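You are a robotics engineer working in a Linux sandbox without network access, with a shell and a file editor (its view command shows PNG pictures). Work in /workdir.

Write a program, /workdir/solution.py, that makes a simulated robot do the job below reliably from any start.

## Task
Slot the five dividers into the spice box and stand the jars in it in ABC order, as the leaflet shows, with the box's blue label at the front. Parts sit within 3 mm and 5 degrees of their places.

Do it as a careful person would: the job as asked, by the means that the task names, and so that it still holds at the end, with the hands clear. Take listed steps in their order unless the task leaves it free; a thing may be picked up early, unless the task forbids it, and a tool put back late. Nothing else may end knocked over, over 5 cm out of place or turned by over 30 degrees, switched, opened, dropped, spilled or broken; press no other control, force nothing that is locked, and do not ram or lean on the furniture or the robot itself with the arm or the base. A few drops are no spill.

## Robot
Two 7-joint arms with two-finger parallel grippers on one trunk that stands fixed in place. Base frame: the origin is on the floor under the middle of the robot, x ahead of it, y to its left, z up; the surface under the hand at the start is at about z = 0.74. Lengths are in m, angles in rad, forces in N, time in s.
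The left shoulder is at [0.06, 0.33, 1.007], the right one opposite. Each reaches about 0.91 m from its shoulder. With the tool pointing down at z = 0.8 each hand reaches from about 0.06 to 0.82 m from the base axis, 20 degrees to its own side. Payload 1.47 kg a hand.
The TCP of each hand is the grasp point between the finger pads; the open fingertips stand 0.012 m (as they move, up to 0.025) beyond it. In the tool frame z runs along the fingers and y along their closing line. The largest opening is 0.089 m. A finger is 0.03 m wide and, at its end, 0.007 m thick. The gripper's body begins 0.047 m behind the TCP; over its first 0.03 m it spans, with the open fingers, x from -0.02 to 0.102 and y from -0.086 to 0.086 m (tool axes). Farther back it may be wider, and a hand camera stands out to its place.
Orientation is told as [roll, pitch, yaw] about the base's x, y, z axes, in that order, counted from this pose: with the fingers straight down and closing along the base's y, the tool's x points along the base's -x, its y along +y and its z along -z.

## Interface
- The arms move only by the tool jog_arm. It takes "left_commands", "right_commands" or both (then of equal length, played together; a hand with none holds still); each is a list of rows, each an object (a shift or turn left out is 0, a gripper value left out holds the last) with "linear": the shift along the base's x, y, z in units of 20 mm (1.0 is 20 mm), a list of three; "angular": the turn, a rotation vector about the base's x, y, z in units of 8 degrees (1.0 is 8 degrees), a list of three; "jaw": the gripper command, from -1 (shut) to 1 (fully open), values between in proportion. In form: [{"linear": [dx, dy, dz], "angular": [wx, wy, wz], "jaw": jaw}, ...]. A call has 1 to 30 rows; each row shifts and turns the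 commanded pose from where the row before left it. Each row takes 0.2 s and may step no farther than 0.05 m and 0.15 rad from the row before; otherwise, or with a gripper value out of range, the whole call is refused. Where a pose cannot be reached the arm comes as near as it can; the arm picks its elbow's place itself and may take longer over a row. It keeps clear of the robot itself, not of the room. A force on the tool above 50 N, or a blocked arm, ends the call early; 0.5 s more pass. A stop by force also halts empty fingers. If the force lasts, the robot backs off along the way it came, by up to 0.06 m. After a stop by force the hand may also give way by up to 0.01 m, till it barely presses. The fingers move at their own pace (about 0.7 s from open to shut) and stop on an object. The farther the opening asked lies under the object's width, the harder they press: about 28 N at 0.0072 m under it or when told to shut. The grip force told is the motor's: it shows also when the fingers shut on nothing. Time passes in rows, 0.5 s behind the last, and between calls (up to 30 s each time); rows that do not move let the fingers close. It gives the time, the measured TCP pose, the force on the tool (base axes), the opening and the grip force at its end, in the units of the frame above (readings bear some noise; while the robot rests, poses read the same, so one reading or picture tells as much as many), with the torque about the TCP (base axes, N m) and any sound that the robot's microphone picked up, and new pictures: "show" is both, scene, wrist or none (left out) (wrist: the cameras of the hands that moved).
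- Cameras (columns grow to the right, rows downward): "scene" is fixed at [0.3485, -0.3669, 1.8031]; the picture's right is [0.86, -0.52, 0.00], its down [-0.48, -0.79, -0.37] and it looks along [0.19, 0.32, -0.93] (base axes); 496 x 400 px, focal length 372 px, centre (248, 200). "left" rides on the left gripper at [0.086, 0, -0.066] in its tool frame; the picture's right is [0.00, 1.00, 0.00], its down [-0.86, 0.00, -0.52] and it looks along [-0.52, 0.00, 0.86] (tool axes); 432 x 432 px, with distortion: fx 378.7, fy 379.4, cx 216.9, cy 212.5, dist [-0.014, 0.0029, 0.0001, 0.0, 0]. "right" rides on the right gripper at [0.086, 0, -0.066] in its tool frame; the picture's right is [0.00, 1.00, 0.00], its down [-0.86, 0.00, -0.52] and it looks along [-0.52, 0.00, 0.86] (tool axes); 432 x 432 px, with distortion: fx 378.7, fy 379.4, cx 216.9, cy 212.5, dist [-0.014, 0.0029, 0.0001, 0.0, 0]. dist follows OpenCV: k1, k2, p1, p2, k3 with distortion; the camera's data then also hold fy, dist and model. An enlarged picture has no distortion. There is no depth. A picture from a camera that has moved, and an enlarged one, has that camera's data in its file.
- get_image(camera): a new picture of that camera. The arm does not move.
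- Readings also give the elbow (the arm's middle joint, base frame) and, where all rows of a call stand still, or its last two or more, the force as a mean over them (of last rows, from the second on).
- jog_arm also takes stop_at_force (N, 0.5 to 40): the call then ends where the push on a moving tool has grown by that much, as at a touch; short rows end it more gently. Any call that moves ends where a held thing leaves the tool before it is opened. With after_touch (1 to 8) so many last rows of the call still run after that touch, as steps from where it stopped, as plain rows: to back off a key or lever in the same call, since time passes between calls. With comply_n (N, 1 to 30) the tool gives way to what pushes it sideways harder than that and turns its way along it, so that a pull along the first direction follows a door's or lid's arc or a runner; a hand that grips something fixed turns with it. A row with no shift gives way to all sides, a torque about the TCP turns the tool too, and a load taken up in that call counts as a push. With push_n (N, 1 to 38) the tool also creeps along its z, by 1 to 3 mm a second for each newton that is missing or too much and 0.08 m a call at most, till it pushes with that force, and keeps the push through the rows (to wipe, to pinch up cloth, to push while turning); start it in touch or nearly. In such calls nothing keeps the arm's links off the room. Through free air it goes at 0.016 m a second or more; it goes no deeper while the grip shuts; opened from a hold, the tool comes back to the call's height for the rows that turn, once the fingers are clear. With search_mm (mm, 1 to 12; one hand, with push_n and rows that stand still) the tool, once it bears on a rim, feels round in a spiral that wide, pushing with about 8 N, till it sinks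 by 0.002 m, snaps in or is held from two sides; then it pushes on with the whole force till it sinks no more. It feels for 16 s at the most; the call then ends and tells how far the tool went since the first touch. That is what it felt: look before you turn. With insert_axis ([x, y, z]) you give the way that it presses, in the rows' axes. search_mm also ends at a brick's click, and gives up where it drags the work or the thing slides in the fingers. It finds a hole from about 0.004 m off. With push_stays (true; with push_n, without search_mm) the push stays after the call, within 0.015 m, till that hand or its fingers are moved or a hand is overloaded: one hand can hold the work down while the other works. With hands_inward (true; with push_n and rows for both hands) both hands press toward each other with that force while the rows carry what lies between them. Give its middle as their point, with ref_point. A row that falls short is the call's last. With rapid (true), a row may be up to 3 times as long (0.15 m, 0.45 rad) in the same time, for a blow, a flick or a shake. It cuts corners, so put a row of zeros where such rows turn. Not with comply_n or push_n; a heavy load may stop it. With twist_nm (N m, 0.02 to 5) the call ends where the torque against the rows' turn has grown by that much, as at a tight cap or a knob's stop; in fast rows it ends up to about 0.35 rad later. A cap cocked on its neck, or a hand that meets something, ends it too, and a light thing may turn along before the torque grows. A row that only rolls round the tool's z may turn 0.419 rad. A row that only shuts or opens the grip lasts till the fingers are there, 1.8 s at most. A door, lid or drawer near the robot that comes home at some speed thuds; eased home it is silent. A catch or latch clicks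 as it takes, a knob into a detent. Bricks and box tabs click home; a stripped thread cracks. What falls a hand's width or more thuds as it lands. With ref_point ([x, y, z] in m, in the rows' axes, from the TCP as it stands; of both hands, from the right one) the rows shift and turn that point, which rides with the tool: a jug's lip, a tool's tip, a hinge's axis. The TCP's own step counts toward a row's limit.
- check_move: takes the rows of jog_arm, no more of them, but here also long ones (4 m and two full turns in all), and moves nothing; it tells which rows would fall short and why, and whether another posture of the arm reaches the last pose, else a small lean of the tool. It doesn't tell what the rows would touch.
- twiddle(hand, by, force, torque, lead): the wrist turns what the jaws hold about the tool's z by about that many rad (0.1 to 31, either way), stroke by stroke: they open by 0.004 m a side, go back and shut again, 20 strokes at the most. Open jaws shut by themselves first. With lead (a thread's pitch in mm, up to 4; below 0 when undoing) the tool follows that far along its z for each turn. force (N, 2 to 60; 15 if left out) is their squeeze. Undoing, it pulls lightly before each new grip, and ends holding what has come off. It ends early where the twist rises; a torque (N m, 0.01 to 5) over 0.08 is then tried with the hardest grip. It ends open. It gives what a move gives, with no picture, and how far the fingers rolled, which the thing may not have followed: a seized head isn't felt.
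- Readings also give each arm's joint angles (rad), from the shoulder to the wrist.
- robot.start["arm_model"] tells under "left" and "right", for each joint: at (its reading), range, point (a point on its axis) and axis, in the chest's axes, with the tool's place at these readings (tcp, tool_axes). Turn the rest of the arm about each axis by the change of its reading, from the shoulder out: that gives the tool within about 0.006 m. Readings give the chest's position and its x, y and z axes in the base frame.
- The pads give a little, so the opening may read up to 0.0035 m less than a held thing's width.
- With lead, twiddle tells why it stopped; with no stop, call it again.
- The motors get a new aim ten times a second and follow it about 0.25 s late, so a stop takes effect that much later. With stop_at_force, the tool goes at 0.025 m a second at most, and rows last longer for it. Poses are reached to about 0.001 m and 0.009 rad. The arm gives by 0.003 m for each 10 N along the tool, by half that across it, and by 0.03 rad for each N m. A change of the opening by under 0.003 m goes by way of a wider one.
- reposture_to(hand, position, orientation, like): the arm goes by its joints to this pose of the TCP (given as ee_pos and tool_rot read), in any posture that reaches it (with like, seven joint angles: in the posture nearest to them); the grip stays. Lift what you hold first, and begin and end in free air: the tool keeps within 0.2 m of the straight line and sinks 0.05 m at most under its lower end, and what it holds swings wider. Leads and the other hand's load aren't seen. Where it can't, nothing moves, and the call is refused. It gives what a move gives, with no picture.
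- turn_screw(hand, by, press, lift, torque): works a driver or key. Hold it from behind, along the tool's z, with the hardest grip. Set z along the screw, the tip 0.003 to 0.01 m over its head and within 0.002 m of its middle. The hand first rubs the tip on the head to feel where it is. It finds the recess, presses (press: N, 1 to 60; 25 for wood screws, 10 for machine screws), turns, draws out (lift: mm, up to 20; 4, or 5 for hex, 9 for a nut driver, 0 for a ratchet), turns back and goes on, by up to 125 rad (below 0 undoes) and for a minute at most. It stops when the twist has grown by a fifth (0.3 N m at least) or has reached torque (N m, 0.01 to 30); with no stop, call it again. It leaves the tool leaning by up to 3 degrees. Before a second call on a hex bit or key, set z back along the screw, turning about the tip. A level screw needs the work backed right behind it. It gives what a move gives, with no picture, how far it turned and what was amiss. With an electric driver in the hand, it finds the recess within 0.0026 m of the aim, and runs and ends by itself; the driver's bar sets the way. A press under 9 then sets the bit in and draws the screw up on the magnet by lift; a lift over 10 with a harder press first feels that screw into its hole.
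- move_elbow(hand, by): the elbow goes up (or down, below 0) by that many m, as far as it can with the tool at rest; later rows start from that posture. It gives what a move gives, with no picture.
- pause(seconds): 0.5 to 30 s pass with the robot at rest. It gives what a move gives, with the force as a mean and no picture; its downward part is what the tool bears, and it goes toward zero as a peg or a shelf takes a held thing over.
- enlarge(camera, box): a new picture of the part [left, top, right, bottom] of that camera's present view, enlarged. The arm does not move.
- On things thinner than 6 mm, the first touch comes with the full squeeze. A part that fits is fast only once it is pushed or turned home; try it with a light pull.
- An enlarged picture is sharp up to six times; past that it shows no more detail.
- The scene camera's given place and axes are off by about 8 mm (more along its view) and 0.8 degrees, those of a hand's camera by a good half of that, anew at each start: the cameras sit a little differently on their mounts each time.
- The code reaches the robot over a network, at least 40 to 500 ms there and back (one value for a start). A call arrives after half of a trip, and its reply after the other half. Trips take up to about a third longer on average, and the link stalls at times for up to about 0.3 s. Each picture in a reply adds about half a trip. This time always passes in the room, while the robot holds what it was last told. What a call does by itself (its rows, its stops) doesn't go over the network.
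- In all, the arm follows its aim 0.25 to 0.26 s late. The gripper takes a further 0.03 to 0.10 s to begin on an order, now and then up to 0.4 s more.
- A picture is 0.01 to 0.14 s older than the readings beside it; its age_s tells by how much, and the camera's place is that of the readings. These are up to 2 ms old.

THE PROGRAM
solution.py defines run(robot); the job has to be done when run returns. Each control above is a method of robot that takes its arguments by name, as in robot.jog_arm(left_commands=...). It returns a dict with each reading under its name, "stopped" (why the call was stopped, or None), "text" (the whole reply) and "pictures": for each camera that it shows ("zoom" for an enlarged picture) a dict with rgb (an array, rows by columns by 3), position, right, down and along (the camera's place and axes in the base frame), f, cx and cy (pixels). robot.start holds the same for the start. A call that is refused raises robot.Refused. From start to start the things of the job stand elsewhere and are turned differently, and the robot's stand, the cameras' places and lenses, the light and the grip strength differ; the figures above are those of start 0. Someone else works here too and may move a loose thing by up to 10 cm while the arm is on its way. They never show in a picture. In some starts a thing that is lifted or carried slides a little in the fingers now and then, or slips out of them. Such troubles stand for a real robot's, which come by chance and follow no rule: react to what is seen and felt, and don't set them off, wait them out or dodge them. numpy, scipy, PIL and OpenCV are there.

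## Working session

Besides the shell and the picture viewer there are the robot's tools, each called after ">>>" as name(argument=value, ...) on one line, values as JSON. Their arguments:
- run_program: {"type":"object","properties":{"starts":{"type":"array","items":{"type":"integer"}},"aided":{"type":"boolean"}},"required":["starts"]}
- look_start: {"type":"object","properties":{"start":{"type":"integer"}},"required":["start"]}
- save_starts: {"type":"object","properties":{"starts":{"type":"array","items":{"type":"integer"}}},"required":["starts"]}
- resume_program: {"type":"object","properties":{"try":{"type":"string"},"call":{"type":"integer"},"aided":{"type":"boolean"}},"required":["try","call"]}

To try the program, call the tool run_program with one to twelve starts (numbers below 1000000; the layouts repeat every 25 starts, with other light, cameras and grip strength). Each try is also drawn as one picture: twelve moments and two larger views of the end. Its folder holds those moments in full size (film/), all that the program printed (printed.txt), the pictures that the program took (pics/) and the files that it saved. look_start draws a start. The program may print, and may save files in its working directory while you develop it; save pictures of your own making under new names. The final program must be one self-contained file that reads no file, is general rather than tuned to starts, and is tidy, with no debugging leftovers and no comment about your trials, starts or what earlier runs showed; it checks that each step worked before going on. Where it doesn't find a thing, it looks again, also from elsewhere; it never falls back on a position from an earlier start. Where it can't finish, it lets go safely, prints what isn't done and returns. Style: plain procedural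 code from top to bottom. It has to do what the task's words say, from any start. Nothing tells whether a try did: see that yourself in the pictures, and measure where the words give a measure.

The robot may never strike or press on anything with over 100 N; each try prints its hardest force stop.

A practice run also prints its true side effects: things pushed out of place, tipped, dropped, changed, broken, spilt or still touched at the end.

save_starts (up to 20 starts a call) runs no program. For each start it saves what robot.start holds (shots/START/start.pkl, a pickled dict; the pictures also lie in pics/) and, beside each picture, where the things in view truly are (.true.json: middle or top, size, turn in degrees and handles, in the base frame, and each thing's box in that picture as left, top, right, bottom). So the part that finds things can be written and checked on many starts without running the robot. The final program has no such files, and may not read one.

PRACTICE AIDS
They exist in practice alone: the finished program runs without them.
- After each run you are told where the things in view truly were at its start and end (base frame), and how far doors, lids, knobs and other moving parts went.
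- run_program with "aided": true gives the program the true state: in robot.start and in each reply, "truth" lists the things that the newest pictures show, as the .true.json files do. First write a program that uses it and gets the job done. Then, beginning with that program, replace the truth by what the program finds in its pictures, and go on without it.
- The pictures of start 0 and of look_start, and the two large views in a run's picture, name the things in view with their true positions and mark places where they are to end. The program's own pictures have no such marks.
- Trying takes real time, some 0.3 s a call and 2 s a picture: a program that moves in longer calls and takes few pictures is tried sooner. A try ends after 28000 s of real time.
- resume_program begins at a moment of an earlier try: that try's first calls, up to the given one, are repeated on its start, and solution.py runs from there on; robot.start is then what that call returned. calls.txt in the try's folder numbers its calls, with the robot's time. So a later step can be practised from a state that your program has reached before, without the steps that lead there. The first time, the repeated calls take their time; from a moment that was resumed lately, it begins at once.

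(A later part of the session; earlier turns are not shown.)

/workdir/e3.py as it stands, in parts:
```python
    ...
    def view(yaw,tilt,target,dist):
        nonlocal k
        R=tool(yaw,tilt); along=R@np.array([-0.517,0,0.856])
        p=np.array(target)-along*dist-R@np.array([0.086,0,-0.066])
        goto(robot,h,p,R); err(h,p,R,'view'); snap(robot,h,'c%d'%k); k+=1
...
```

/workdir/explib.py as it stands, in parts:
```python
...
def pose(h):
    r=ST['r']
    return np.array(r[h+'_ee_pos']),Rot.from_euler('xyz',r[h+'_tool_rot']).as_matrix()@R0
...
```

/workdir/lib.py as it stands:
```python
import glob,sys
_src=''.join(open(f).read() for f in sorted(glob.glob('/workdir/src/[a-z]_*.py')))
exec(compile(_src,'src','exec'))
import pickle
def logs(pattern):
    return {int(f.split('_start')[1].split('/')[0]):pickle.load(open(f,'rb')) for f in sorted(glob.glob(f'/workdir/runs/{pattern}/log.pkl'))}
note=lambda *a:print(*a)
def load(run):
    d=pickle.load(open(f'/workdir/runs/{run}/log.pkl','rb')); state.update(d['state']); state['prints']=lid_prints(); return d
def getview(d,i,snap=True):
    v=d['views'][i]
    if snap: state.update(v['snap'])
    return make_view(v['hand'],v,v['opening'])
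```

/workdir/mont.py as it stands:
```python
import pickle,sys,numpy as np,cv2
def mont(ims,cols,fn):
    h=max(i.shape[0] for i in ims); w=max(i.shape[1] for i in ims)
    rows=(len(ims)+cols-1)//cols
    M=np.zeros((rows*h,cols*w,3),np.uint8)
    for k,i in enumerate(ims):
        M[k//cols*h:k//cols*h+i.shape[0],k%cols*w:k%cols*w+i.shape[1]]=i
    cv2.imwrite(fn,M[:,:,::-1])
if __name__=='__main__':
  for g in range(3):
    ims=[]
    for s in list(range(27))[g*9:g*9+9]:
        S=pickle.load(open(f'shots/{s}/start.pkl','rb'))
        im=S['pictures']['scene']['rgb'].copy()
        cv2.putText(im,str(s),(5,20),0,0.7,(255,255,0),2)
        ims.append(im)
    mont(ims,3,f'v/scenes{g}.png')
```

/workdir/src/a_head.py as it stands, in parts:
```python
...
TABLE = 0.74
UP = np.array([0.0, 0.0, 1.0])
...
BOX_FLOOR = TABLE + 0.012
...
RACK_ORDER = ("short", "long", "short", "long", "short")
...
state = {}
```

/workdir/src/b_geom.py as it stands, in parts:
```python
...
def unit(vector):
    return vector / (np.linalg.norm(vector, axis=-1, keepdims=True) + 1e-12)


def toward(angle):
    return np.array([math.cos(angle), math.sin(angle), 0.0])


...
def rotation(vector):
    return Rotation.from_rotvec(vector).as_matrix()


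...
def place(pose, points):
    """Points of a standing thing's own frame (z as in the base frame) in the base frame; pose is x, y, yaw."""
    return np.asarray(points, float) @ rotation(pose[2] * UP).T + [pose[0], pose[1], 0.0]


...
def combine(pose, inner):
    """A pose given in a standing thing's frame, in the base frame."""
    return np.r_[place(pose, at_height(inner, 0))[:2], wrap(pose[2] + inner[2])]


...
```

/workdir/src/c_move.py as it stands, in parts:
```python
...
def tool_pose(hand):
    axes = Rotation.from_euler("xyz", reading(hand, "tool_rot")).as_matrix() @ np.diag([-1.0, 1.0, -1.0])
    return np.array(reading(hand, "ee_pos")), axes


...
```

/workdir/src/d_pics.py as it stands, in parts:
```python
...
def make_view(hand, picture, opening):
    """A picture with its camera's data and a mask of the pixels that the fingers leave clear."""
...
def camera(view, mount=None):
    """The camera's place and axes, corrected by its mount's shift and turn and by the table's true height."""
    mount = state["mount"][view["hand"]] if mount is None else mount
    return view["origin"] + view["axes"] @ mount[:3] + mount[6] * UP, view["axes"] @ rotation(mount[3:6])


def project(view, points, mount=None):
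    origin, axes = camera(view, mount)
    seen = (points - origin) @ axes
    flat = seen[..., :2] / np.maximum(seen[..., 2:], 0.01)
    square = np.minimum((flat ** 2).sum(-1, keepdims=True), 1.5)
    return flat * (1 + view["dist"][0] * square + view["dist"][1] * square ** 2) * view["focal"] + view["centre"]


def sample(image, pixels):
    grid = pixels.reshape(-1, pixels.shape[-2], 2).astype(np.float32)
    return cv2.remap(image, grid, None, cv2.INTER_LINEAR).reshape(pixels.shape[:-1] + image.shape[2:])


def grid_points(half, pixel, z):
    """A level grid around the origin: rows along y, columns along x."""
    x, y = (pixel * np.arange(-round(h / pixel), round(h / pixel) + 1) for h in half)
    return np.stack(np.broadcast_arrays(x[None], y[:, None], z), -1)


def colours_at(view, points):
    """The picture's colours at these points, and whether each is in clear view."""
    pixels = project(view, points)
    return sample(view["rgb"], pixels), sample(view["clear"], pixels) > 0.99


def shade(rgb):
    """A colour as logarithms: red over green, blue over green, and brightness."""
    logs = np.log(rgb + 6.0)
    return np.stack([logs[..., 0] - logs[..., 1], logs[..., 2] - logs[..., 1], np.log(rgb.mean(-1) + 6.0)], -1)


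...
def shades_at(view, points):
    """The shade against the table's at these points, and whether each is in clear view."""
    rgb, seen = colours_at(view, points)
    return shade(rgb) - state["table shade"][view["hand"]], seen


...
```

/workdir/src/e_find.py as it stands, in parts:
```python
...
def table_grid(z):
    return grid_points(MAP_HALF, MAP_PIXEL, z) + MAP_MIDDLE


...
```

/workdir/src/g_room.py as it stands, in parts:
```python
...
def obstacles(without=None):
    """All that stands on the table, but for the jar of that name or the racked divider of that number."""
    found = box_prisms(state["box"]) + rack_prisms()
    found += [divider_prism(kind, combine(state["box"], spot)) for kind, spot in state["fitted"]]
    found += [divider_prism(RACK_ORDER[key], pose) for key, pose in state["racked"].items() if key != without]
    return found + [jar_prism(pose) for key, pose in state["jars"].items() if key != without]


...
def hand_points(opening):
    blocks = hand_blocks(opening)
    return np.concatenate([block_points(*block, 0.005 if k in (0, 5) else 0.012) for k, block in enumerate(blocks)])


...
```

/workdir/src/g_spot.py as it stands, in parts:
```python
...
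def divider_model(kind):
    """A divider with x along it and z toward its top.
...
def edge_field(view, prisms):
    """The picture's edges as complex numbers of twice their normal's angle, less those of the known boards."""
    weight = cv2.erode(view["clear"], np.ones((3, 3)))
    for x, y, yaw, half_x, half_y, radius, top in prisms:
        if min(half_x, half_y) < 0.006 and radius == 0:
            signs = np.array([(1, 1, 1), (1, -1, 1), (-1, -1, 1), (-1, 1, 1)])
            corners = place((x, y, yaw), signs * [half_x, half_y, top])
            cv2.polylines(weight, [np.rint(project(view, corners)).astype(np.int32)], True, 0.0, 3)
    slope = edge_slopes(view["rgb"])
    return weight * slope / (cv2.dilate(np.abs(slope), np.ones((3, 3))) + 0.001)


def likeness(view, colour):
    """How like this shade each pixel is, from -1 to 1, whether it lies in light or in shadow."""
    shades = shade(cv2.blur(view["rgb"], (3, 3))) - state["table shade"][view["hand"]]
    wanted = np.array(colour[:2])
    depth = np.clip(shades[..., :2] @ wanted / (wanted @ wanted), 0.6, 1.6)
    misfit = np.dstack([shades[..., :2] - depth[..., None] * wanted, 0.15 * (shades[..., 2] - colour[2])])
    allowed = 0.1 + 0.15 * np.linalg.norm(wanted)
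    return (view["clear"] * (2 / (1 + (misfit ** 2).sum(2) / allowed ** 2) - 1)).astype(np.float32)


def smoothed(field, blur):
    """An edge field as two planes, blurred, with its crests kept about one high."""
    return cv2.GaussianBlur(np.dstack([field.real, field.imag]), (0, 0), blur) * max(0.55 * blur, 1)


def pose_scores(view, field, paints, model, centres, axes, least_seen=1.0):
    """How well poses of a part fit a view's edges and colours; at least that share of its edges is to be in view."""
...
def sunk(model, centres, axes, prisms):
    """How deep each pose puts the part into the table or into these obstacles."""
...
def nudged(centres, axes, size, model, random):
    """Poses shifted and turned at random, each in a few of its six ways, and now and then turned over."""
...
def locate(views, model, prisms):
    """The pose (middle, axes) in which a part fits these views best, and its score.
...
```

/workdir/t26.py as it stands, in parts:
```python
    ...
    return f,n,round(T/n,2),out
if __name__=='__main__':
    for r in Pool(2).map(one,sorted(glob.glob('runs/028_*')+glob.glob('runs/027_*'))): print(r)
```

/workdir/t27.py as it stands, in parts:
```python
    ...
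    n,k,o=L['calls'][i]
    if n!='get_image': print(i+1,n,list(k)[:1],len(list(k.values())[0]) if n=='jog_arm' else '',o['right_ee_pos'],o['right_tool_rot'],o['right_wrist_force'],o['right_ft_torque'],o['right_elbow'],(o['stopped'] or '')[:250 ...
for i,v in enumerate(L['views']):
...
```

View /workdir/v/a.png

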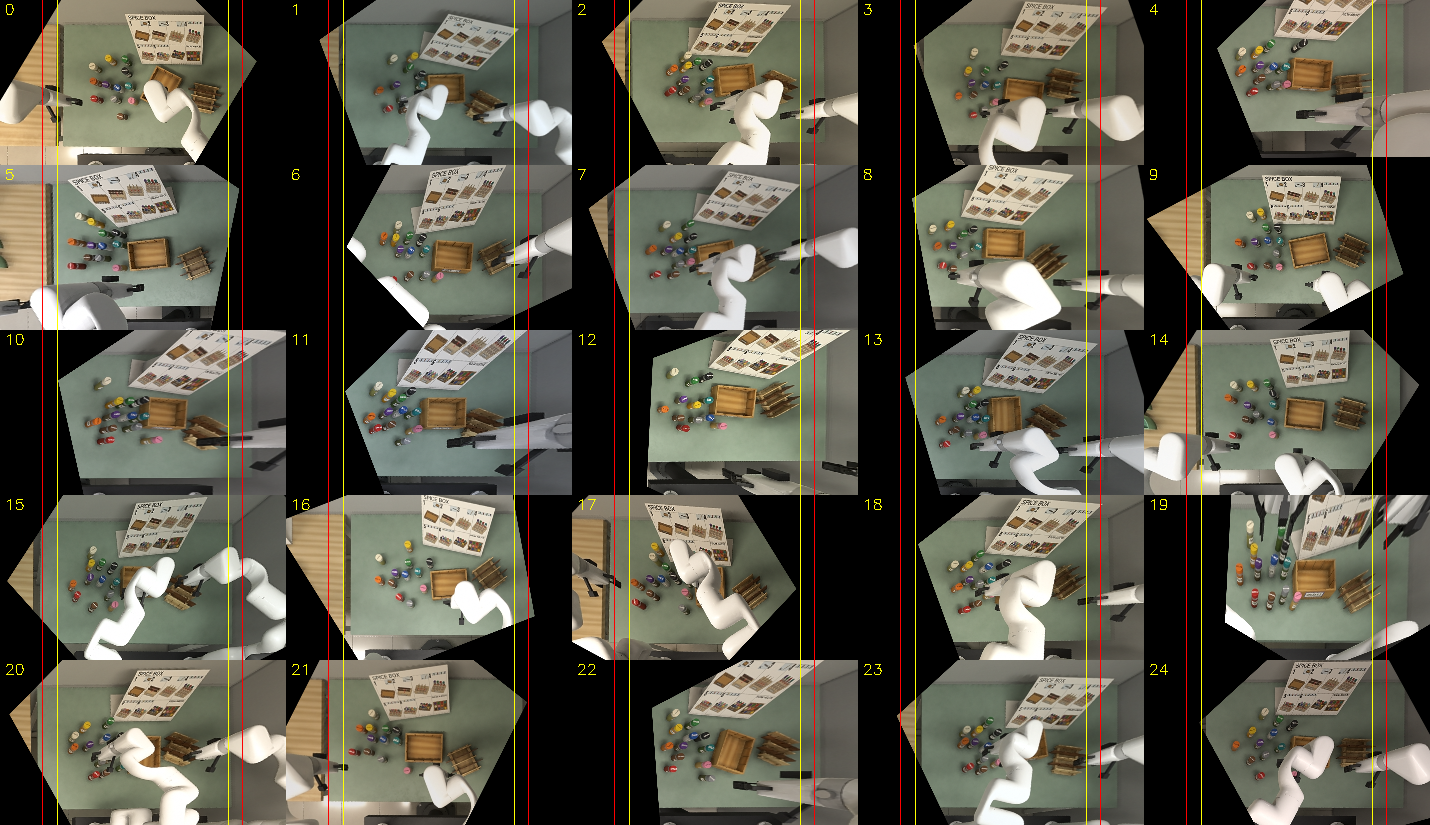

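```bash
cd /workdir && cat > t28.py <<'E'
from lib import *
from mont import mont
ims=[]
import os
fs=sorted(glob.glob('runs/02[5-9]_*/log.pkl')+glob.glob('runs/031_*/log.pkl'))
for f in fs:
    d=pickle.load(open(f,'rb')); st=d['state']
    if 'surface' not in st: continue
    S=st['surface']; H=st['heights']; g=table_grid(0)
    im=np.dstack([(H-TABLE)/0.28*255,S*160,S*0]).astype(np.uint8).transpose(1,0,2)[::-1,::-1].copy()
    ys=g[:,0,1][S.sum(1)>20]; xs=g[0,:,0][S.sum(0)>20]
    ymin=1
    for n,k,o in d['calls']:
        if 'right_ee_pos' in o:
            state['reply']=o; p,a=tool_pose('right'); ymin=min(ymin,(p+hand_points(0.089)@a.T)[:,1].min())
    print(f[5:17],ys.min().round(3),ys.max().round(3),xs.min().round(3),xs.max().round(3),'rack',st['rack'].round(2),'hand ymin',round(ymin,3))
    cv2.putText(im,f[5:17],(4,14),0,0.5,(255,255,0),1); ims.append(cv2.resize(im,None,fx=0.7,fy=0.7))
mont(ims,5,'v/a.png')
E
python t28.py
```

```text
025_start313 -0.692 0.648 0.22 1.064 rack [ 0.61 -0.26 -2.12] hand ymin -0.635
025_start319 -0.708 0.52 0.216 1.064 rack [ 0.52 -0.47 -1.05] hand ymin -0.635
025_start321 -0.64 0.652 0.216 1.064 rack [ 0.55 -0.23 -1.14] hand ymin -0.635
025_start322 -0.724 0.62 0.216 1.064 rack [ 0.62 -0.4  -2.  ] hand ymin -0.636
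026_start313 -0.692 0.648 0.216 1.064 rack [ 0.61 -0.26 -2.12] hand ymin -0.636
027_start402 -0.708 0.568 0.264 1.064 rack [ 0.65 -0.42 -1.98] hand ymin -0.717
027_start403 -0.716 0.572 0.216 1.064 rack [ 0.65 -0.4  -1.78] hand ymin -0.757
028_start404 -0.708 0.568 0.316 1.064 rack [ 0.6  -0.4  -1.49] hand ymin -0.636
028_start405 -0.704 0.62 0.268 1.064 rack [ 0.56 -0.36 -1.19] hand ymin -0.634
028_start406 -0.712 0.568 0.216 1.064 rack [ 0.61 -0.45 -1.11] hand ymin -0.757
028_start407 -0.692 0.652 0.216 1.064 rack [ 0.55 -0.3  -1.03] hand ymin -0.641
028_start408 -0.64 0.648 0.268 1.064 rack [ 0.58 -0.27 -0.91] hand ymin -0.636
028_start409 -0.712 0.52 0.268 1.064 rack [ 0.64 -0.45 -1.97] hand ymin -0.713
029_start410 -0.724 0.62 0.216 1.064 rack [ 0.53 -0.36 -2.03] hand ymin -0.638
029_start411 -0.688 0.648 0.216 1.064 rack [ 0.56 -0.31 -1.93] hand ymin -0.66
029_start412 -0.724 0.62 0.312 1.064 rack [ 0.74 -0.37 -1.07] hand ymin -0.638
029_start413 -0.688 0.652 0.22 1.064 rack [ 0.61 -0.26 -2.12] hand ymin -0.749
029_start414 -0.724 0.568 0.268 1.064 rack [ 0.65 -0.44 -1.83] hand ymin -0.683
029_start415 -0.644 0.644 0.216 1.064 rack [ 0.57 -0.26 -2.08] hand ymin -0.637
029_start416 -0.716 0.568 0.26 1.064 rack [ 0.69 -0.41 -0.94] hand ymin -0.636
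029_start417 -0.64 0.64 0.216 1.064 rack [ 0.57 -0.26 -0.92] hand ymin -0.637
031_start418 -0.72 0.62 0.22 1.064 rack [ 0.62 -0.4  -0.98] hand ymin -0.636
031_start419 -0.716 0.52 0.22 1.064 rack [ 0.52 -0.47 -1.05] hand ymin -0.636
031_start420 -0.64 0.648 0.22 1.064 rack [ 0.63 -0.26 -1.95] hand ymin -0.703
031_start421 -0.64 0.652 0.264 1.064 rack [ 0.55 -0.23 -1.14] hand ymin -0.635
```

View /workdir/v/a.png

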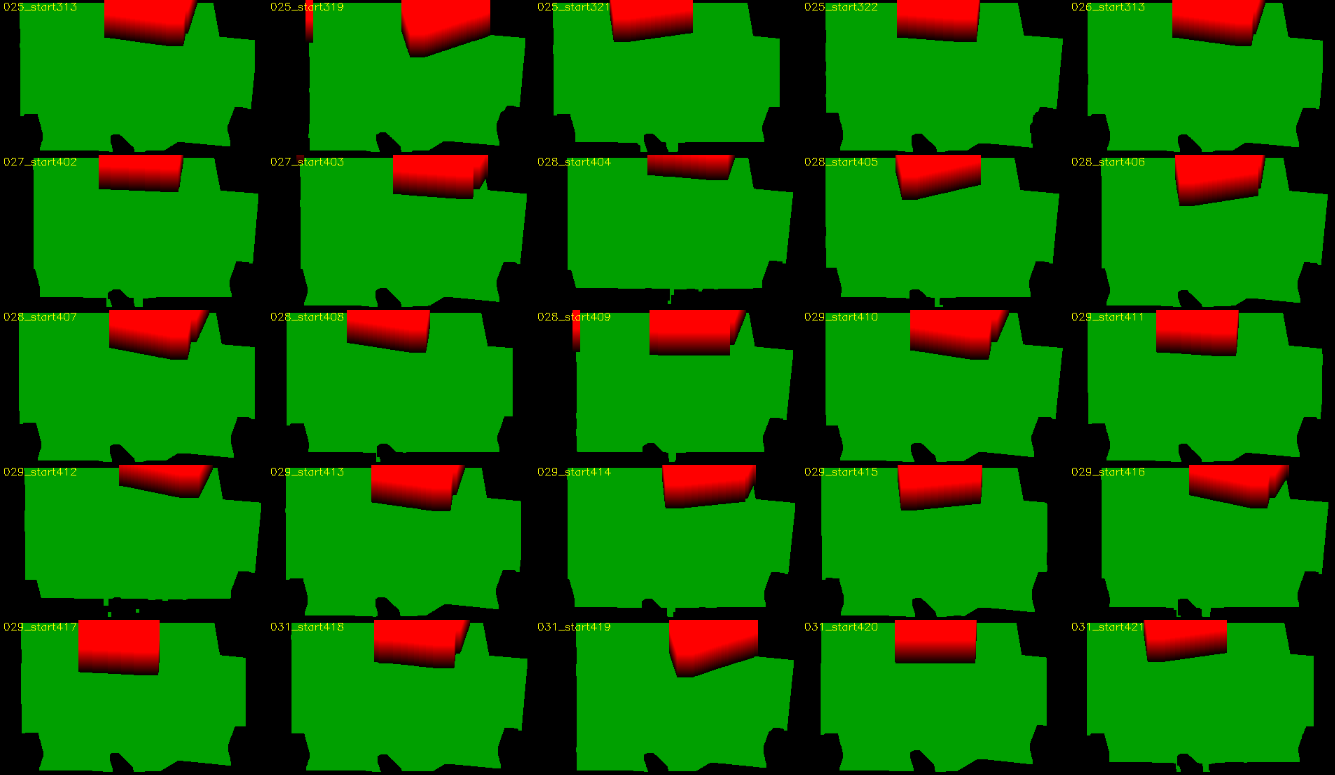

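```bash
cd /workdir && cat > t29.py <<'E'
from lib import *
np.set_printoptions(suppress=True,linewidth=200,precision=3)
d=load('031_start420')
model=divider_model('long')
for idx in ((25,26,27),(31,32,33)):
    views=[getview(d,i) for i in idx]; prisms=obstacles(3)
    sharp=[edge_field(v,prisms) for v in views]; sharp0=[edge_field(v,[]) for v in views]
    paints=[[likeness(v,c) for c,_ in model['paints']] for v in views]
    c=np.array([0.570,-0.198,0.778]); rng=np.random.default_rng(0)
    for yaw in (-111,69):
      for t in (33,-33):
        A=rotation(np.radians(yaw)*UP)@rotation([np.radians(t),0,0])
        C,Ax=c[None].copy(),A[None].copy()
        for blur,size in ((2.5,0.001),(1.5,0.0005),(0.6,0.00025)):
            F=[smoothed(f,blur) for f in sharp]
            for _ in range(4):
                cc,aa=nudged(np.repeat(C,500,0),np.repeat(Ax,500,0),size,model,rng); cc=np.r_[C,cc]; aa=np.r_[Ax,aa]
                s=np.mean([pose_scores(*x,model,cc,aa) for x in zip(views,F,paints)],0); k=s.argmax(); C,Ax=cc[k:k+1],aa[k:k+1]
        print(idx,yaw,t,C[0],Ax[0][2],'score',round(s[k],2),'sunk',sunk(model,C,Ax,prisms)*30,'paint',[round(float(sample(p[0],project(v,C[:,None]+model['paints'][0][1]@Ax.transpose(0,2,1))).mean()),2) for v,p in zip(views,paints)],
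          'unmasked',np.mean([pose_scores(v,smoothed(f,0.6),p,model,C,Ax) for v,f,p in zip(views,sharp0,paints)]).round(2))
    for b in (4.0,2.5): print('  blur',b,np.mean([pose_scores(v,smoothed(f,b),p,model,C,Ax) for v,f,p in zip(views,sharp,paints)]).round(2))
    print(locate(views,model,prisms))
from mont import mont
mont([np.clip(np.dstack([p[0]*127+128]*3),0,255).astype(np.uint8) for p in paints]+[np.clip(np.dstack([np.abs(f)*255]*3),0,255).astype(np.uint8) for f in sharp],3,'v/a.png')
print(state['table shade'])
v=views[2]; sh=shade(cv2.blur(v['rgb'],(3,3)))-state['table shade']['right']
for px in ((150,290),(230,230),(290,180)): print(px,v['rgb'][px[1],px[0]],sh[px[1],px[0]])
E
python t29.py
```

```text
(25, 26, 27) -111 33 [ 0.568 -0.198  0.777] [0.002 0.641 0.767] score 0.42 sunk [0.] paint [0.48, 0.33, 0.07] unmasked 0.49
(25, 26, 27) -111 -33 [ 0.569 -0.198  0.78 ] [0.026 0.548 0.836] score 0.41 sunk [0.] paint [0.56, 0.25, -0.03] unmasked 0.52
(25, 26, 27) 69 33 [ 0.568 -0.198  0.777] [ 0.002 -0.638  0.77 ] score 0.42 sunk [0.] paint [0.48, 0.35, 0.07] unmasked 0.49
(25, 26, 27) 69 -33 [ 0.568 -0.198  0.777] [-0.001 -0.641  0.767] score 0.42 sunk [0.] paint [0.48, 0.34, 0.07] unmasked 0.49
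  blur 4.0 0.44
  blur 2.5 0.36
((array([ 0.366, -0.056,  0.76 ]), array([[-0.013,  0.927,  0.376],
       [-1.   , -0.011, -0.007],
       [-0.002, -0.376,  0.927]])), np.float64(0.43583467041248375))
(31, 32, 33) -111 33 [ 0.57  -0.199  0.778] [-0.003  0.532  0.847] score 0.44 sunk [0.] paint [0.21, -0.14, -0.11] unmasked 0.54
(31, 32, 33) -111 -33 [ 0.567 -0.197  0.778] [ 0.017 -0.748  0.664] score 0.2 sunk [0.] paint [0.15, 0.14, -0.12] unmasked 0.2
(31, 32, 33) 69 33 [ 0.567 -0.197  0.778] [-0.009  0.743  0.669] score 0.21 sunk [0.] paint [0.18, 0.11, -0.1] unmasked 0.2
(31, 32, 33) 69 -33 [ 0.57  -0.199  0.778] [ 0.004 -0.537  0.843] score 0.44 sunk [0.] paint [0.18, -0.17, -0.06] unmasked 0.54
  blur 4.0 0.4
  blur 2.5 0.33
((array([ 0.482, -0.054,  0.76 ]), array([[ 0.007,  0.957,  0.291],
       [-1.   ,  0.007,  0.001],
       [-0.001, -0.291,  0.957]])), np.float64(0.4341921726529714))
{'left': array([-0.019, -0.329,  4.863], dtype=float32), 'right': array([-0.045, -0.209,  4.836], dtype=float32)}
(150, 290) [80. 52. 29.] [ 0.442 -0.288 -0.75 ]
(230, 230) [86. 53. 26.] [ 0.5   -0.405 -0.739]
(290, 180) [80. 49. 24.] [ 0.492 -0.402 -0.782]
```

View /workdir/v/a.png

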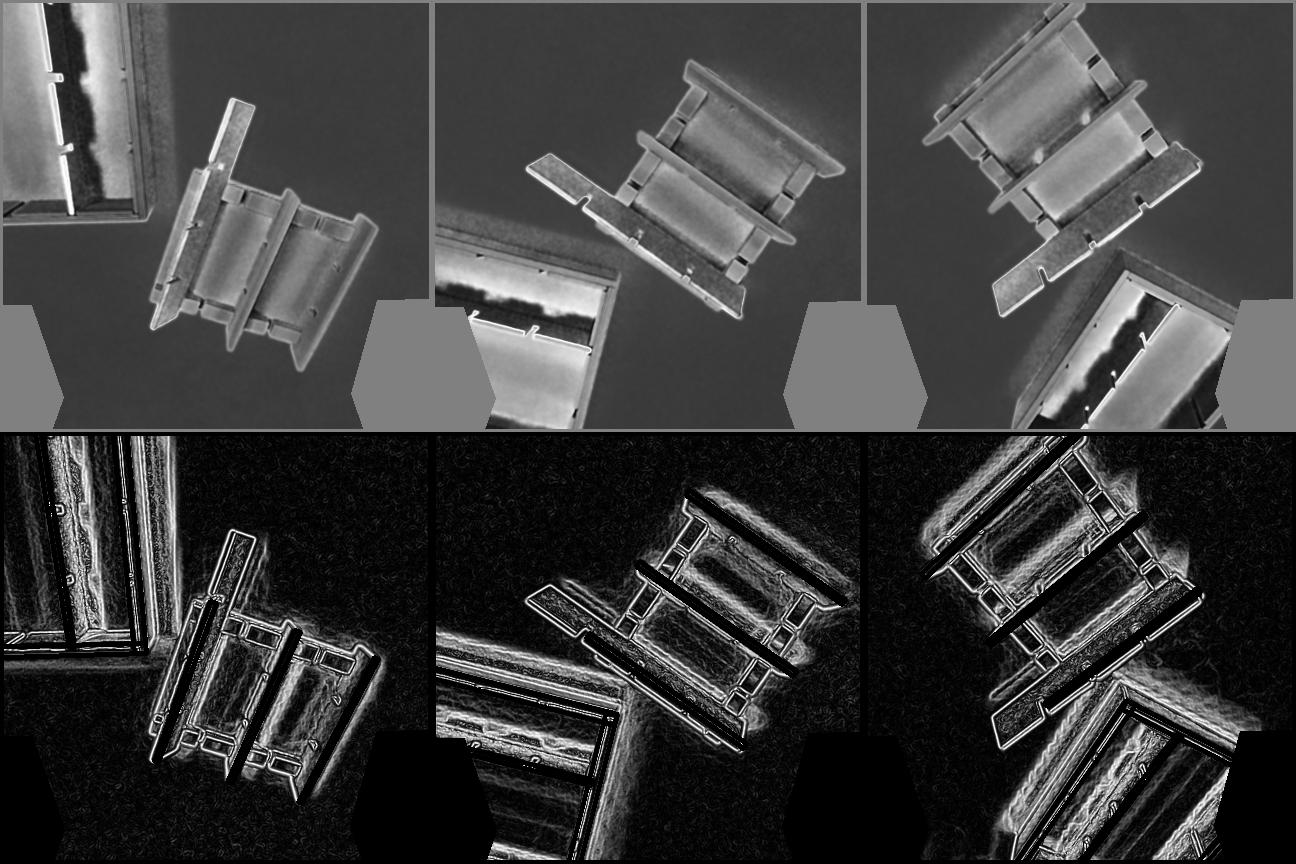

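```bash
cd /workdir && nproc && cat > t30.py <<'E'
from lib import *
import re
np.set_printoptions(suppress=True,linewidth=200,precision=3)
cases=[]
for f in sorted(glob.glob('runs/02[789]_*')+glob.glob('runs/031_*')):
    d=load(f[5:]); key=None; episode=[]
    def flush():
        global episode
        if not episode: return
        allv=[i for c in episode for i in c['idx']]; c=episode[0]; getview(d,allv[0]); kind=c['kind']
        known=[combine(state['box'],s)[:2] for k,s in state['fitted'] if k==kind]+[p[:2] for k,p in state['racked'].items() if k!=c['key'] and RACK_ORDER[k]==kind]
        T=[t for i in allv for t in d['views'][i].get('truth',[]) if t['name'].startswith(kind+' div') and all(np.linalg.norm(np.array(t['centre'][:2])-k)>0.005 or abs(t['tilt'])>10 for k in known)]
        for c in episode:
            c['truth']=T[-1] if T else None
            c['views']=[{k:v for k,v in d['views'][i].items() if k!='truth'} for i in c['idx']]; cases.append(c)
        episode=[]
    for l in open(f+'/notes.txt'):
        m=re.search(r'\] divider (\d)',l)
        if m: key=int(m[1])
        m=re.search(r' v(\d+)\] located (long|short) divider \[.*?\] ([-\d.]+)',l)
        if m:
            n=int(m[1]); idx=[i for i in range(n-3,n) if d['views'][i]['tag']=='look_at<look_around' and (not episode or i>episode[-1]['idx'][-1])]
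            if len(idx)>1: episode.append(dict(run=f[5:],idx=idx,kind=m[2],key=key,old=float(m[3])))
        elif 'move divider' in l or 'make room' in l: flush()
    flush()
pickle.dump(cases,open('cases.pkl','wb'))
for c in cases: print(c['run'],c['idx'][0],c['kind'],c['key'],c['old'],c['truth'] and (c['truth']['centre'],c['truth']['tilt']))
print(c['truth'])
E
python t30.py | awk '{print}' | cut -c1-110
```

```text
2
027_start402 22 long 1 0.78 ([0.574, -0.313, 0.76], 0)
027_start402 25 long 1 0.87 ([0.574, -0.313, 0.76], 0)
027_start402 31 long 1 0.69 ([0.54, -0.28, 0.76], 0)
027_start402 34 long 1 0.82 ([0.54, -0.28, 0.76], 0)
027_start402 45 long 3 0.49 ([0.664, -0.41, 0.78], 0)
027_start402 48 long 3 0.75 ([0.664, -0.41, 0.78], 0)
027_start402 54 long 3 0.66 ([0.581, -0.261, 0.76], 0)
027_start402 57 long 3 0.8 ([0.581, -0.261, 0.76], 0)
027_start403 27 long 3 0.24 ([0.526, -0.228, 0.786], 90)
027_start403 30 long 3 0.2 ([0.526, -0.228, 0.786], 90)
027_start403 33 long 3 0.22 ([0.526, -0.228, 0.786], 90)
027_start403 36 long 3 0.49 ([0.526, -0.228, 0.786], 90)
027_start403 39 long 3 0.66 ([0.526, -0.228, 0.786], 90)
027_start403 42 long 3 0.3 ([0.526, -0.228, 0.786], 90)
027_start403 45 long 3 0.18 ([0.526, -0.228, 0.786], 90)
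027_start403 48 long 3 0.36 ([0.526, -0.228, 0.786], 90)
027_start403 51 long 3 0.47 ([0.526, -0.228, 0.786], 90)
027_start403 54 long 3 0.42 ([0.526, -0.228, 0.786], 90)
027_start403 57 long 3 0.31 ([0.526, -0.228, 0.786], 90)
027_start403 60 long 3 0.31 ([0.526, -0.228, 0.786], 90)
027_start403 63 long 3 0.37 ([0.526, -0.228, 0.786], 90)
027_start403 66 long 3 0.34 ([0.526, -0.228, 0.786], 90)
027_start403 69 long 3 0.32 ([0.526, -0.228, 0.786], 90)
027_start403 72 long 3 0.22 ([0.526, -0.228, 0.786], 90)
027_start403 75 long 3 0.18 ([0.526, -0.228, 0.786], 90)
027_start403 84 long 3 0.86 ([0.423, 0.342, 0.76], 0)
027_start403 95 short 0 0.8 ([0.576, -0.381, 0.766], 0)
027_start403 101 short 0 0.93 ([0.504, -0.278, 0.742], 90)
027_start403 104 short 0 0.96 ([0.504, -0.278, 0.742], 90)
027_start403 117 short 2 0.72 ([0.513, -0.169, 0.794], 90)
027_start403 120 short 2 0.78 ([0.513, -0.169, 0.794], 90)
028_start404 42 short 4 0.84 ([0.681, -0.399, 0.766], 0)
028_start404 48 short 4 0.84 ([0.681, -0.398, 0.766], 0)
028_start405 32 short 0 0.75 ([0.489, -0.393, 0.766], 0)
028_start405 48 short 4 0.79 ([0.638, -0.334, 0.766], 0)
028_start406 35 short 0 0.75 ([0.538, -0.483, 0.766], 0)
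028_start406 41 short 0 0.76 ([0.538, -0.483, 0.766], 0)
028_start407 27 long 3 0.73 ([0.554, -0.153, 0.76], 0)
028_start407 33 long 3 0.67 ([0.581, -0.481, 0.76], 0)
028_start407 36 long 3 0.79 ([0.581, -0.481, 0.76], 0)
028_start407 47 short 0 0.82 ([0.482, -0.184, 0.754], 86)
028_start407 53 short 0 0.95 ([0.337, -0.163, 0.742], 90)
028_start407 59 short 0 0.9 ([0.325, -0.167, 0.742], 90)
028_start407 72 short 2 0.75 ([0.546, -0.296, 0.766], 0)
028_start408 24 long 1 0.66 ([0.515, -0.136, 0.742], 90)
028_start408 27 long 1 0.78 ([0.515, -0.136, 0.742], 90)
028_start408 40 long 3 0.39 ([0.575, -0.196, 0.773], 108)
028_start408 43 long 3 0.69 ([0.575, -0.196, 0.773], 108)
028_start408 66 short 4 0.78 ([0.644, -0.23, 0.773], 6)
028_start409 39 short 2 1.03 ([0.502, -0.308, 0.742], 90)
028_start409 42 short 2 1.03 ([0.502, -0.308, 0.742], 90)
029_start410 25 long 1 0.78 ([0.492, -0.348, 0.766], 0)
029_start410 31 long 1 0.79 ([0.492, -0.348, 0.766], 0)
029_start410 37 long 1 0.76 ([0.492, -0.348, 0.766], 0)
029_start410 48 long 3 0.81 ([0.466, -0.13, 0.785], 93)
029_start410 66 short 2 0.78 ([0.527, -0.365, 0.766], 0)
029_start411 27 long 3 0.71 ([0.591, -0.29, 0.78], 0)
029_start411 33 long 3 0.79 ([0.54, -0.5, 0.76], 0)
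029_start411 36 long 3 0.81 ([0.54, -0.5, 0.76], 0)
029_start411 57 short 4 1.0 ([0.591, -0.173, 0.742], 90)
029_start411 62 short 4 1.03 ([0.591, -0.173, 0.742], 90)
029_start412 35 short 0 0.92 ([0.634, -0.269, 0.754], 92)
029_start412 48 short 2 0.93 ([0.637, -0.27, 0.755], 87)
029_start413 24 long 1 0.73 ([0.574, -0.242, 0.766], 0)
029_start413 30 long 1 0.73 ([0.574, -0.242, 0.766], 0)
029_start413 36 long 1 0.52 ([0.559, -0.179, 0.778], 32)
029_start413 39 long 1 0.53 ([0.559, -0.179, 0.778], 32)
029_start413 42 long 1 0.37 ([0.559, -0.179, 0.778], 32)
029_start413 45 long 1 0.33 ([0.559, -0.179, 0.778], 32)
029_start413 48 long 1 0.25 ([0.559, -0.179, 0.778], 32)
029_start413 51 long 1 0.33 ([0.559, -0.179, 0.778], 32)
029_start413 54 long 1 0.26 ([0.559, -0.179, 0.778], 32)
029_start413 57 long 1 0.34 ([0.559, -0.179, 0.778], 32)
029_start413 60 long 1 0.24 ([0.559, -0.179, 0.778], 32)
029_start413 63 long 1 0.25 ([0.559, -0.179, 0.778], 32)
029_start413 66 long 1 0.27 ([0.559, -0.179, 0.778], 32)
029_start413 69 long 1 0.29 ([0.559, -0.179, 0.778], 32)
029_start413 72 long 1 0.25 ([0.559, -0.179, 0.778], 32)
029_start413 75 long 1 0.19 ([0.559, -0.179, 0.778], 32)
029_start413 78 long 1 0.21 ([0.559, -0.179, 0.778], 32)
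029_start414 27 long 3 0.43 ([0.673, -0.425, 0.762], 90)
029_start414 30 long 3 0.79 ([0.673, -0.425, 0.762], 90)
029_start414 53 short 4 0.9 ([0.7, -0.454, 0.762], 90)
029_start414 59 short 4 0.91 ([0.701, -0.453, 0.762], 90)
029_start414 65 short 4 1.0 ([0.639, -0.219, 0.742], 90)
029_start415 32 short 0 0.75 ([0.501, -0.224, 0.766], 0)
029_start415 38 short 0 0.89 ([0.507, -0.026, 0.794], 90)
029_start415 51 short 2 0.75 ([0.57, -0.264, 0.766], 0)
029_start416 32 short 0 0.86 ([0.467, -0.102, 0.794], 90)
029_start416 45 short 2 0.86 ([0.693, -0.386, 0.762], 90)
029_start417 33 long 1 0.76 ([0.52, -0.051, 0.812], 0)
029_start417 44 long 3 0.79 ([0.603, -0.233, 0.766], 0)
029_start417 50 long 3 0.83 ([0.576, -0.208, 0.762], 90)
029_start417 63 short 0 0.82 ([0.506, -0.306, 0.766], 0)
029_start417 69 short 0 0.81 ([0.504, -0.285, 0.78], 0)
031_start418 21 long 1 0.68 ([0.589, -0.422, 0.766], 0)
031_start418 24 long 1 0.7 ([0.589, -0.422, 0.766], 0)
031_start418 30 long 1 0.74 ([0.556, -0.202, 0.76], 0)
031_start418 41 long 3 0.72 ([0.655, -0.377, 0.766], 0)
031_start418 47 long 3 0.68 ([0.492, -0.092, 0.795], 90)
031_start418 50 long 3 0.67 ([0.492, -0.092, 0.795], 90)
031_start418 53 long 3 0.7 ([0.492, -0.092, 0.795], 90)
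031_start418 66 short 0 0.71 ([0.555, -0.443, 0.766], 0)
031_start418 72 short 0 0.88 ([0.524, -0.084, 0.794], 90)
031_start418 85 short 2 0.72 ([0.623, -0.399, 0.766], 0)
031_start418 91 short 2 0.71 ([0.622, -0.399, 0.766], 0)
031_start418 97 short 2 0.95 ([0.558, -0.204, 0.742], 90)
031_start418 110 short 4 0.98 ([0.549, -0.234, 0.742], 90)
031_start418 113 short 4 0.97 ([0.549, -0.234, 0.742], 90)
031_start419 38 short 0 0.74 ([0.449, -0.465, 0.777], 8)
031_start419 49 short 2 0.72 ([0.517, -0.468, 0.766], 0)
031_start419 55 short 2 0.75 ([0.516, -0.466, 0.766], 0)
031_start419 66 short 4 1.03 ([0.633, -0.4, 0.742], 90)
031_start419 72 short 4 1.03 ([0.683, -0.4, 0.742], 90)
031_start419 80 short 4 0.84 ([0.46, 0.32, 0.76], 0)
031_start420 25 long 3 0.44 ([0.57, -0.198, 0.778], 33)
031_start420 28 long 3 0.29 ([0.57, -0.198, 0.778], 33)
031_start420 31 long 3 0.43 ([0.57, -0.198, 0.778], 33)
031_start420 34 long 3 0.37 ([0.57, -0.198, 0.778], 33)
031_start420 37 long 3 0.33 ([0.57, -0.198, 0.778], 33)
031_start420 40 long 3 0.36 ([0.57, -0.198, 0.778], 33)
031_start420 43 long 3 0.26 ([0.57, -0.198, 0.778], 33)
031_start420 46 long 3 0.24 ([0.57, -0.198, 0.778], 33)
031_start420 49 long 3 0.26 ([0.57, -0.198, 0.778], 33)
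031_start420 52 long 3 0.25 ([0.57, -0.198, 0.778], 33)
031_start420 55 long 3 0.28 ([0.57, -0.198, 0.778], 33)
031_start420 58 long 3 0.21 ([0.57, -0.198, 0.778], 33)
031_start420 61 long 3 0.27 ([0.57, -0.198, 0.778], 33)
031_start420 64 long 3 0.24 ([0.57, -0.198, 0.778], 33)
031_start420 67 long 3 0.25 ([0.57, -0.198, 0.778], 33)
031_start420 70 long 3 0.23 ([0.57, -0.198, 0.778], 33)
031_start420 73 long 3 0.25 ([0.57, -0.198, 0.778], 33)
031_start421 24 long 1 0.8 ([0.518, -0.245, 0.766], 0)
031_start421 30 long 1 0.87 ([0.491, -0.123, 0.754], 50)
{'name': 'long divider', 'centre': [0.491, -0.123, 0.754], 'size': [0.233, 0.005, 0.04], 'yaw': 35.0, 'tilt': 
```

```bash
cd /workdir && cat > bench.py <<'E'
from lib import *
import time
from multiprocessing import Pool
cv2.setNumThreads(1)
np.set_printoptions(suppress=True,linewidth=200,precision=3)
CASES=pickle.load(open('cases.pkl','rb'))
def setup(c):
    vs=[]
    for v in c['views']:
        state.update(v['snap']); vs.append(make_view(v['hand'],v,v['opening']))
    return vs,divider_model(c['kind']),obstacles(c['key'])
def inview(c,vs):
    t=c['truth']; P=np.array(t['centre'])+np.linspace(-1,1,9)[:,None]*t['size'][0]/2*toward(np.radians(t['yaw']))
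    return np.mean([colours_at(v,P)[1].mean() for v in vs])
def one(i):
    c=CASES[i]; vs,m,pr=setup(c); t=time.time(); pose,s=locate(vs,m,pr)
    return i,pose,float(s),1000*np.linalg.norm(pose[0]-c['truth']['centre']),inview(c,vs),time.time()-t
def report(R):
    good=sorted((round(r[2],2),r[0]) for r in R if r[3]<5)
    bad=sorted(((round(r[2],2),r[0],round(r[3])) for r in R if r[3]>=5),reverse=True)
    print('right',len(good),'lowest',good[:14],'median',np.median([g[0] for g in good]))
    print('wrong, highest',bad[:14])
    print('in view but wrong',[(r[0],round(r[2],2),round(r[3]),round(r[4],2)) for r in R if r[3]>=5 and r[4]>0.7],'time',np.mean([r[5] for r in R]).round(1))
if __name__=='__main__':
    R=Pool(2).map(one,range(len(CASES)),1); pickle.dump(R,open(sys.argv[1],'wb')); report(R)
E
export OMP_NUM_THREADS=1 OPENBLAS_NUM_THREADS=1; time python bench.py b0.pkl
```

```text
right 87 lowest [(0.49, 4), (0.49, 11), (0.52, 65), (0.53, 66), (0.66, 6), (0.66, 12), (0.66, 44), (0.67, 38), (0.67, 100), (0.68, 95), (0.68, 99), (0.69, 2), (0.69, 47), (0.7, 96)] median 0.79
wrong, highest [(0.47, 16, 136), (0.44, 115, 250), (0.43, 117, 170), (0.43, 80, 6), (0.42, 17, 212), (0.39, 46, 12), (0.37, 118, 247), (0.37, 67, 135), (0.37, 20, 168), (0.36, 120, 178), (0.36, 15, 117), (0.34, 72, 279), (0.34, 21, 337), (0.33, 119, 261)]
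in view but wrong [(16, 0.47, 136, np.float64(1.0)), (17, 0.42, 212, np.float64(0.85)), (19, 0.31, 218, np.float64(0.93)), (46, 0.39, 12, np.float64(1.0)), (67, 0.37, 135, np.float64(0.74)), (68, 0.33, 240, np.float64(0.7)), (80, 0.43, 6, np.float64(0.93)), (115, 0.44, 250, np.float64(1.0)), (117, 0.43, 170, np.float64(1.0)), (118, 0.37, 247, np.float64(0.81)), (119, 0.33, 261, np.float64(0.74))] time 6.0
real	6m41.764s
user	11m34.464s
sys	0m47.796s
```

```bash
cd /workdir && cat > t31.py <<'E'
from bench import *
R=pickle.load(open('b0.pkl','rb'))
import matplotlib
E
python -c "import matplotlib" ; cat > t31.py <<'E'
from bench import *
R=pickle.load(open('b0.pkl','rb'))
pts={'long':[],'short':[],'box':[],'rack':[]}
for i,pose,s,err,iv,_ in R:
    if err<5:
        c=CASES[i]; vs,m,pr=setup(c)
        for v in vs:
            sight=unit(camera(v)[0]-pose[0])@pose[1]
            if abs(sight[1])>0.35:
                sp=m['paints'][0][1]; sp=sp[sp[:,1]*sight[1]>0]
                sh,seen=shades_at(dict(v,rgb=cv2.blur(v['rgb'],(3,3))),(pose[0]+sp@pose[1].T)[None]); 
                if seen.sum()>2: pts[c['kind']].append(np.median(sh[seen],0))
            sh,seen=shades_at(v,place(state['box'],grid_points((0.1,0.07),0.035,BOX_FLOOR))); pts['box']+=list(sh[seen][::4])
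            sh,seen=shades_at(v,place(state['rack'],grid_points((0.05,0.08),0.027,TABLE+0.008))); pts['rack']+=list(sh[seen][::5])
im=np.full((500,1500,3),255,np.uint8)
col={'box':(255,170,0),'rack':(0,190,0),'long':(200,0,0),'short':(0,0,255)}
rg=[(-0.1,1.0),(-1.2,0.3),(-1.6,0.9)]
for k in col:
    P=np.array(pts[k]); print(k,len(P),np.percentile(P,[5,25,50,75,95],axis=0).T)
    for j,(a,b) in enumerate(((0,1),(2,1),(2,0))):
        for p in P: cv2.circle(im,(int(500*j+(p[a]-rg[a][0])/(rg[a][1]-rg[a][0])*500),int(500-(p[b]-rg[b][0])/(rg[b][1]-rg[b][0])*500)),3 if k in('long','short') else 1,col[k],-1)
for j,(a,b) in enumerate(((0,1),(2,1),(2,0))):
    for t in np.arange(-1.6,1.01,0.2):
        u=int(500*j+(t-rg[a][0])/(rg[a][1]-rg[a][0])*500); w=int(500-(t-rg[b][0])/(rg[b][1]-rg[b][0])*500)
        if rg[a][0]<t<rg[a][1]: cv2.putText(im,f'{t:.1f}',(u-10,495),0,0.35,(0,0,0))
        cv2.putText(im,f'{t:.1f}',(500*j,w+3),0,0.35,(0,0,0))
cv2.imwrite('v/a.png',im[:,:,::-1])
E
python t31.py
```

```text
box 1089 [[ 0.267  0.3    0.327  0.364  0.509]
 [-0.593 -0.373 -0.278 -0.205 -0.129]
 [-1.41  -0.673 -0.183  0.083  0.267]]
rack 1444 [[ 0.222  0.251  0.279  0.311  0.376]
 [-0.46  -0.319 -0.262 -0.208 -0.141]
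 [-1.196 -0.782 -0.358 -0.021  0.26 ]]
long 42 [[ 0.326  0.395  0.444  0.483  0.497]
 [-0.343 -0.301 -0.209 -0.123 -0.042]
 [-0.69  -0.49  -0.396 -0.272 -0.127]]
short 76 [[ 0.223  0.231  0.241  0.251  0.262]
 [-0.274 -0.249 -0.22  -0.18  -0.147]
 [ 0.089  0.204  0.265  0.318  0.423]]Traceback (most recent call last):
  File "<string>", line 1, in <module>
    import matplotlib
ModuleNotFoundError: No module named 'matplotlib'
```

View /workdir/v/a.png

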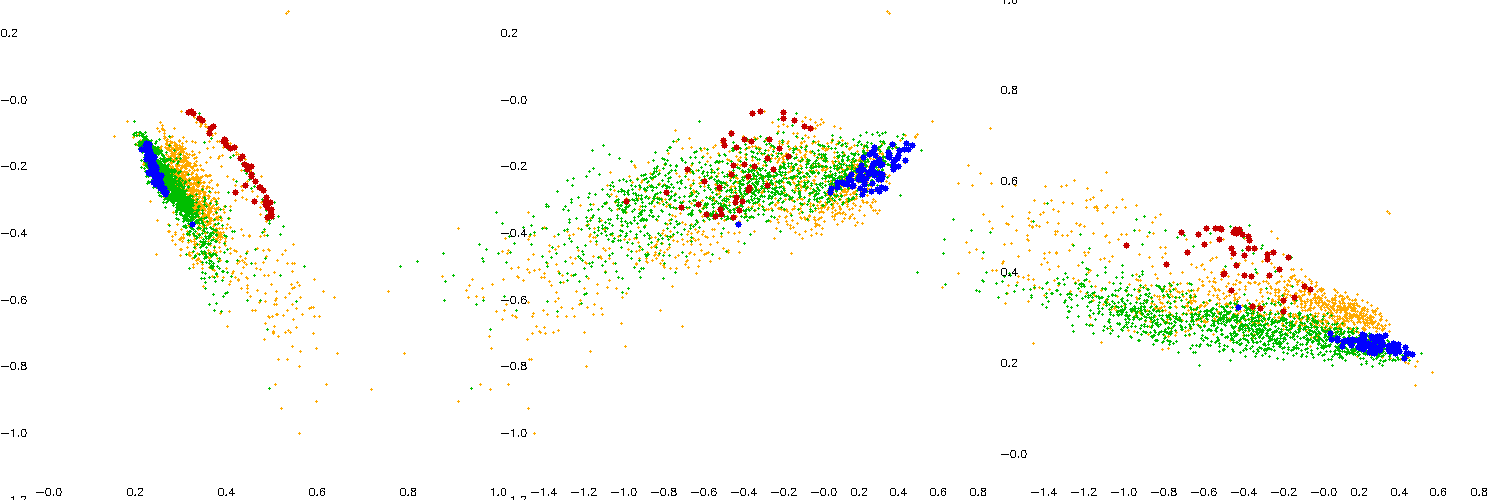

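```bash
cd /workdir && cp -r src src_bak_031 && cat ed.py && cat > t32.py <<'E'
import sys; V=sys.argv[1:]
from bench import *
import lib,bench
G=lib.__dict__
W={'long':((0.44,-0.2,-0.4),(0.24,-0.42),0.06),'short':((0.24,-0.22,0.2),(0.1,-0.3),0.06)}
def likeness(view, colour):
    colour,drift,allowed=W['long' if colour[0]>0.4 else 'short']; drift=np.array(drift)
    shades = shade(cv2.blur(view["rgb"], (3, 3))) - state["table shade"][view["hand"]] - colour
    shift = np.clip(shades[..., :2] @ drift / (drift @ drift), -0.4, 0.6)
    misfit = np.dstack([(shades[..., :2] - shift[..., None] * drift)/allowed, 0.9 * shades[..., 2]])
    return (view["clear"] * (2 / (1 + (misfit ** 2).sum(2)) - 1)).astype(np.float32)
G['likeness']=likeness
import inspect
src=lib._src
def patch(name,a,b):
    i=src.index('def '+name+'('); j=src.index('\n\n\n',i); s=src[i:j]; assert a in s; exec(s.replace(a,b),G)
if 'half' in V: patch('edge_field','True, 0.0, 3','True, 0.5, 3')
R0=pickle.load(open('b0.pkl','rb'))
sub=[r[0] for r in R0 if (r[3]<5 and r[2]<0.73) or (r[3]>=5 and r[2]>0.32)]
if __name__=='__main__':
    report([R0[i] for i in sub]) if 'base' in V else None
    R=Pool(2).map(one,sub,1); report(R)
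E
export OMP_NUM_THREADS=1 OPENBLAS_NUM_THREADS=1; python t32.py base; python t32.py half
```

```text
def sub(f,*pairs):
    p='/workdir/src/'+f+'.py'; s=open(p).read()
    for a,b in zip(pairs[::2],pairs[1::2]):
        assert a in s,(f,a); s=s.replace(a,b)
    open(p,'w').write(s)
def swap(f,start,end,new):
    p='/workdir/src/'+f+'.py'; s=open(p).read()
    i=s.index(start); j=len(s) if end is None else s.index(end,i+1)
    open(p,'w').write(s[:i]+new+s[j:])
right 23 lowest [(0.49, 4), (0.49, 11), (0.52, 65), (0.53, 66), (0.66, 6), (0.66, 12), (0.66, 44), (0.67, 38), (0.67, 100), (0.68, 95), (0.68, 99), (0.69, 2), (0.69, 47), (0.7, 96)] median 0.69
wrong, highest [(0.47, 16, 136), (0.44, 115, 250), (0.43, 117, 170), (0.43, 80, 6), (0.42, 17, 212), (0.39, 46, 12), (0.37, 118, 247), (0.37, 67, 135), (0.37, 20, 168), (0.36, 120, 178), (0.36, 15, 117), (0.34, 72, 279), (0.34, 21, 337), (0.33, 119, 261)]
in view but wrong [(16, 0.47, 136, np.float64(1.0)), (17, 0.42, 212, np.float64(0.85)), (46, 0.39, 12, np.float64(1.0)), (67, 0.37, 135, np.float64(0.74)), (68, 0.33, 240, np.float64(0.7)), (80, 0.43, 6, np.float64(0.93)), (115, 0.44, 250, np.float64(1.0)), (117, 0.43, 170, np.float64(1.0)), (118, 0.37, 247, np.float64(0.81)), (119, 0.33, 261, np.float64(0.74))] time 5.9
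right 29 lowest [(0.29, 118), (0.41, 115), (0.43, 95), (0.45, 68), (0.46, 96), (0.47, 6), (0.48, 38), (0.49, 98), (0.49, 117), (0.51, 2), (0.52, 63), (0.52, 67), (0.56, 11), (0.6, 56)] median 0.64
wrong, highest [(0.56, 46, 11), (0.51, 16, 21), (0.44, 15, 15), (0.36, 4, 8), (0.33, 20, 103), (0.23, 120, 172), (0.21, 119, 6), (0.19, 72, 149), (0.18, 70, 128), (0.15, 21, 234)]
in view but wrong [(4, 0.36, 8, np.float64(0.74)), (16, 0.51, 21, np.float64(1.0)), (46, 0.56, 11, np.float64(1.0)), (119, 0.21, 6, np.float64(0.74))] time 5.5
right 31 lowest [(0.29, 119), (0.36, 118), (0.43, 95), (0.45, 15), (0.46, 96), (0.47, 6), (0.48, 38), (0.48, 68), (0.48, 115), (0.49, 98), (0.51, 2), (0.52, 63), (0.54, 11), (0.54, 67)] median 0.6
wrong, highest [(0.57, 46, 11), (0.38, 17, 115), (0.38, 4, 7), (0.35, 20, 102), (0.23, 120, 11), (0.22, 21, 335), (0.21, 70, 134), (0.18, 72, 137)]
in view but wrong [(4, 0.38, 7, np.float64(0.74)), (17, 0.38, 115, np.float64(0.85)), (46, 0.57, 11, np.float64(1.0))] time 5.5
```

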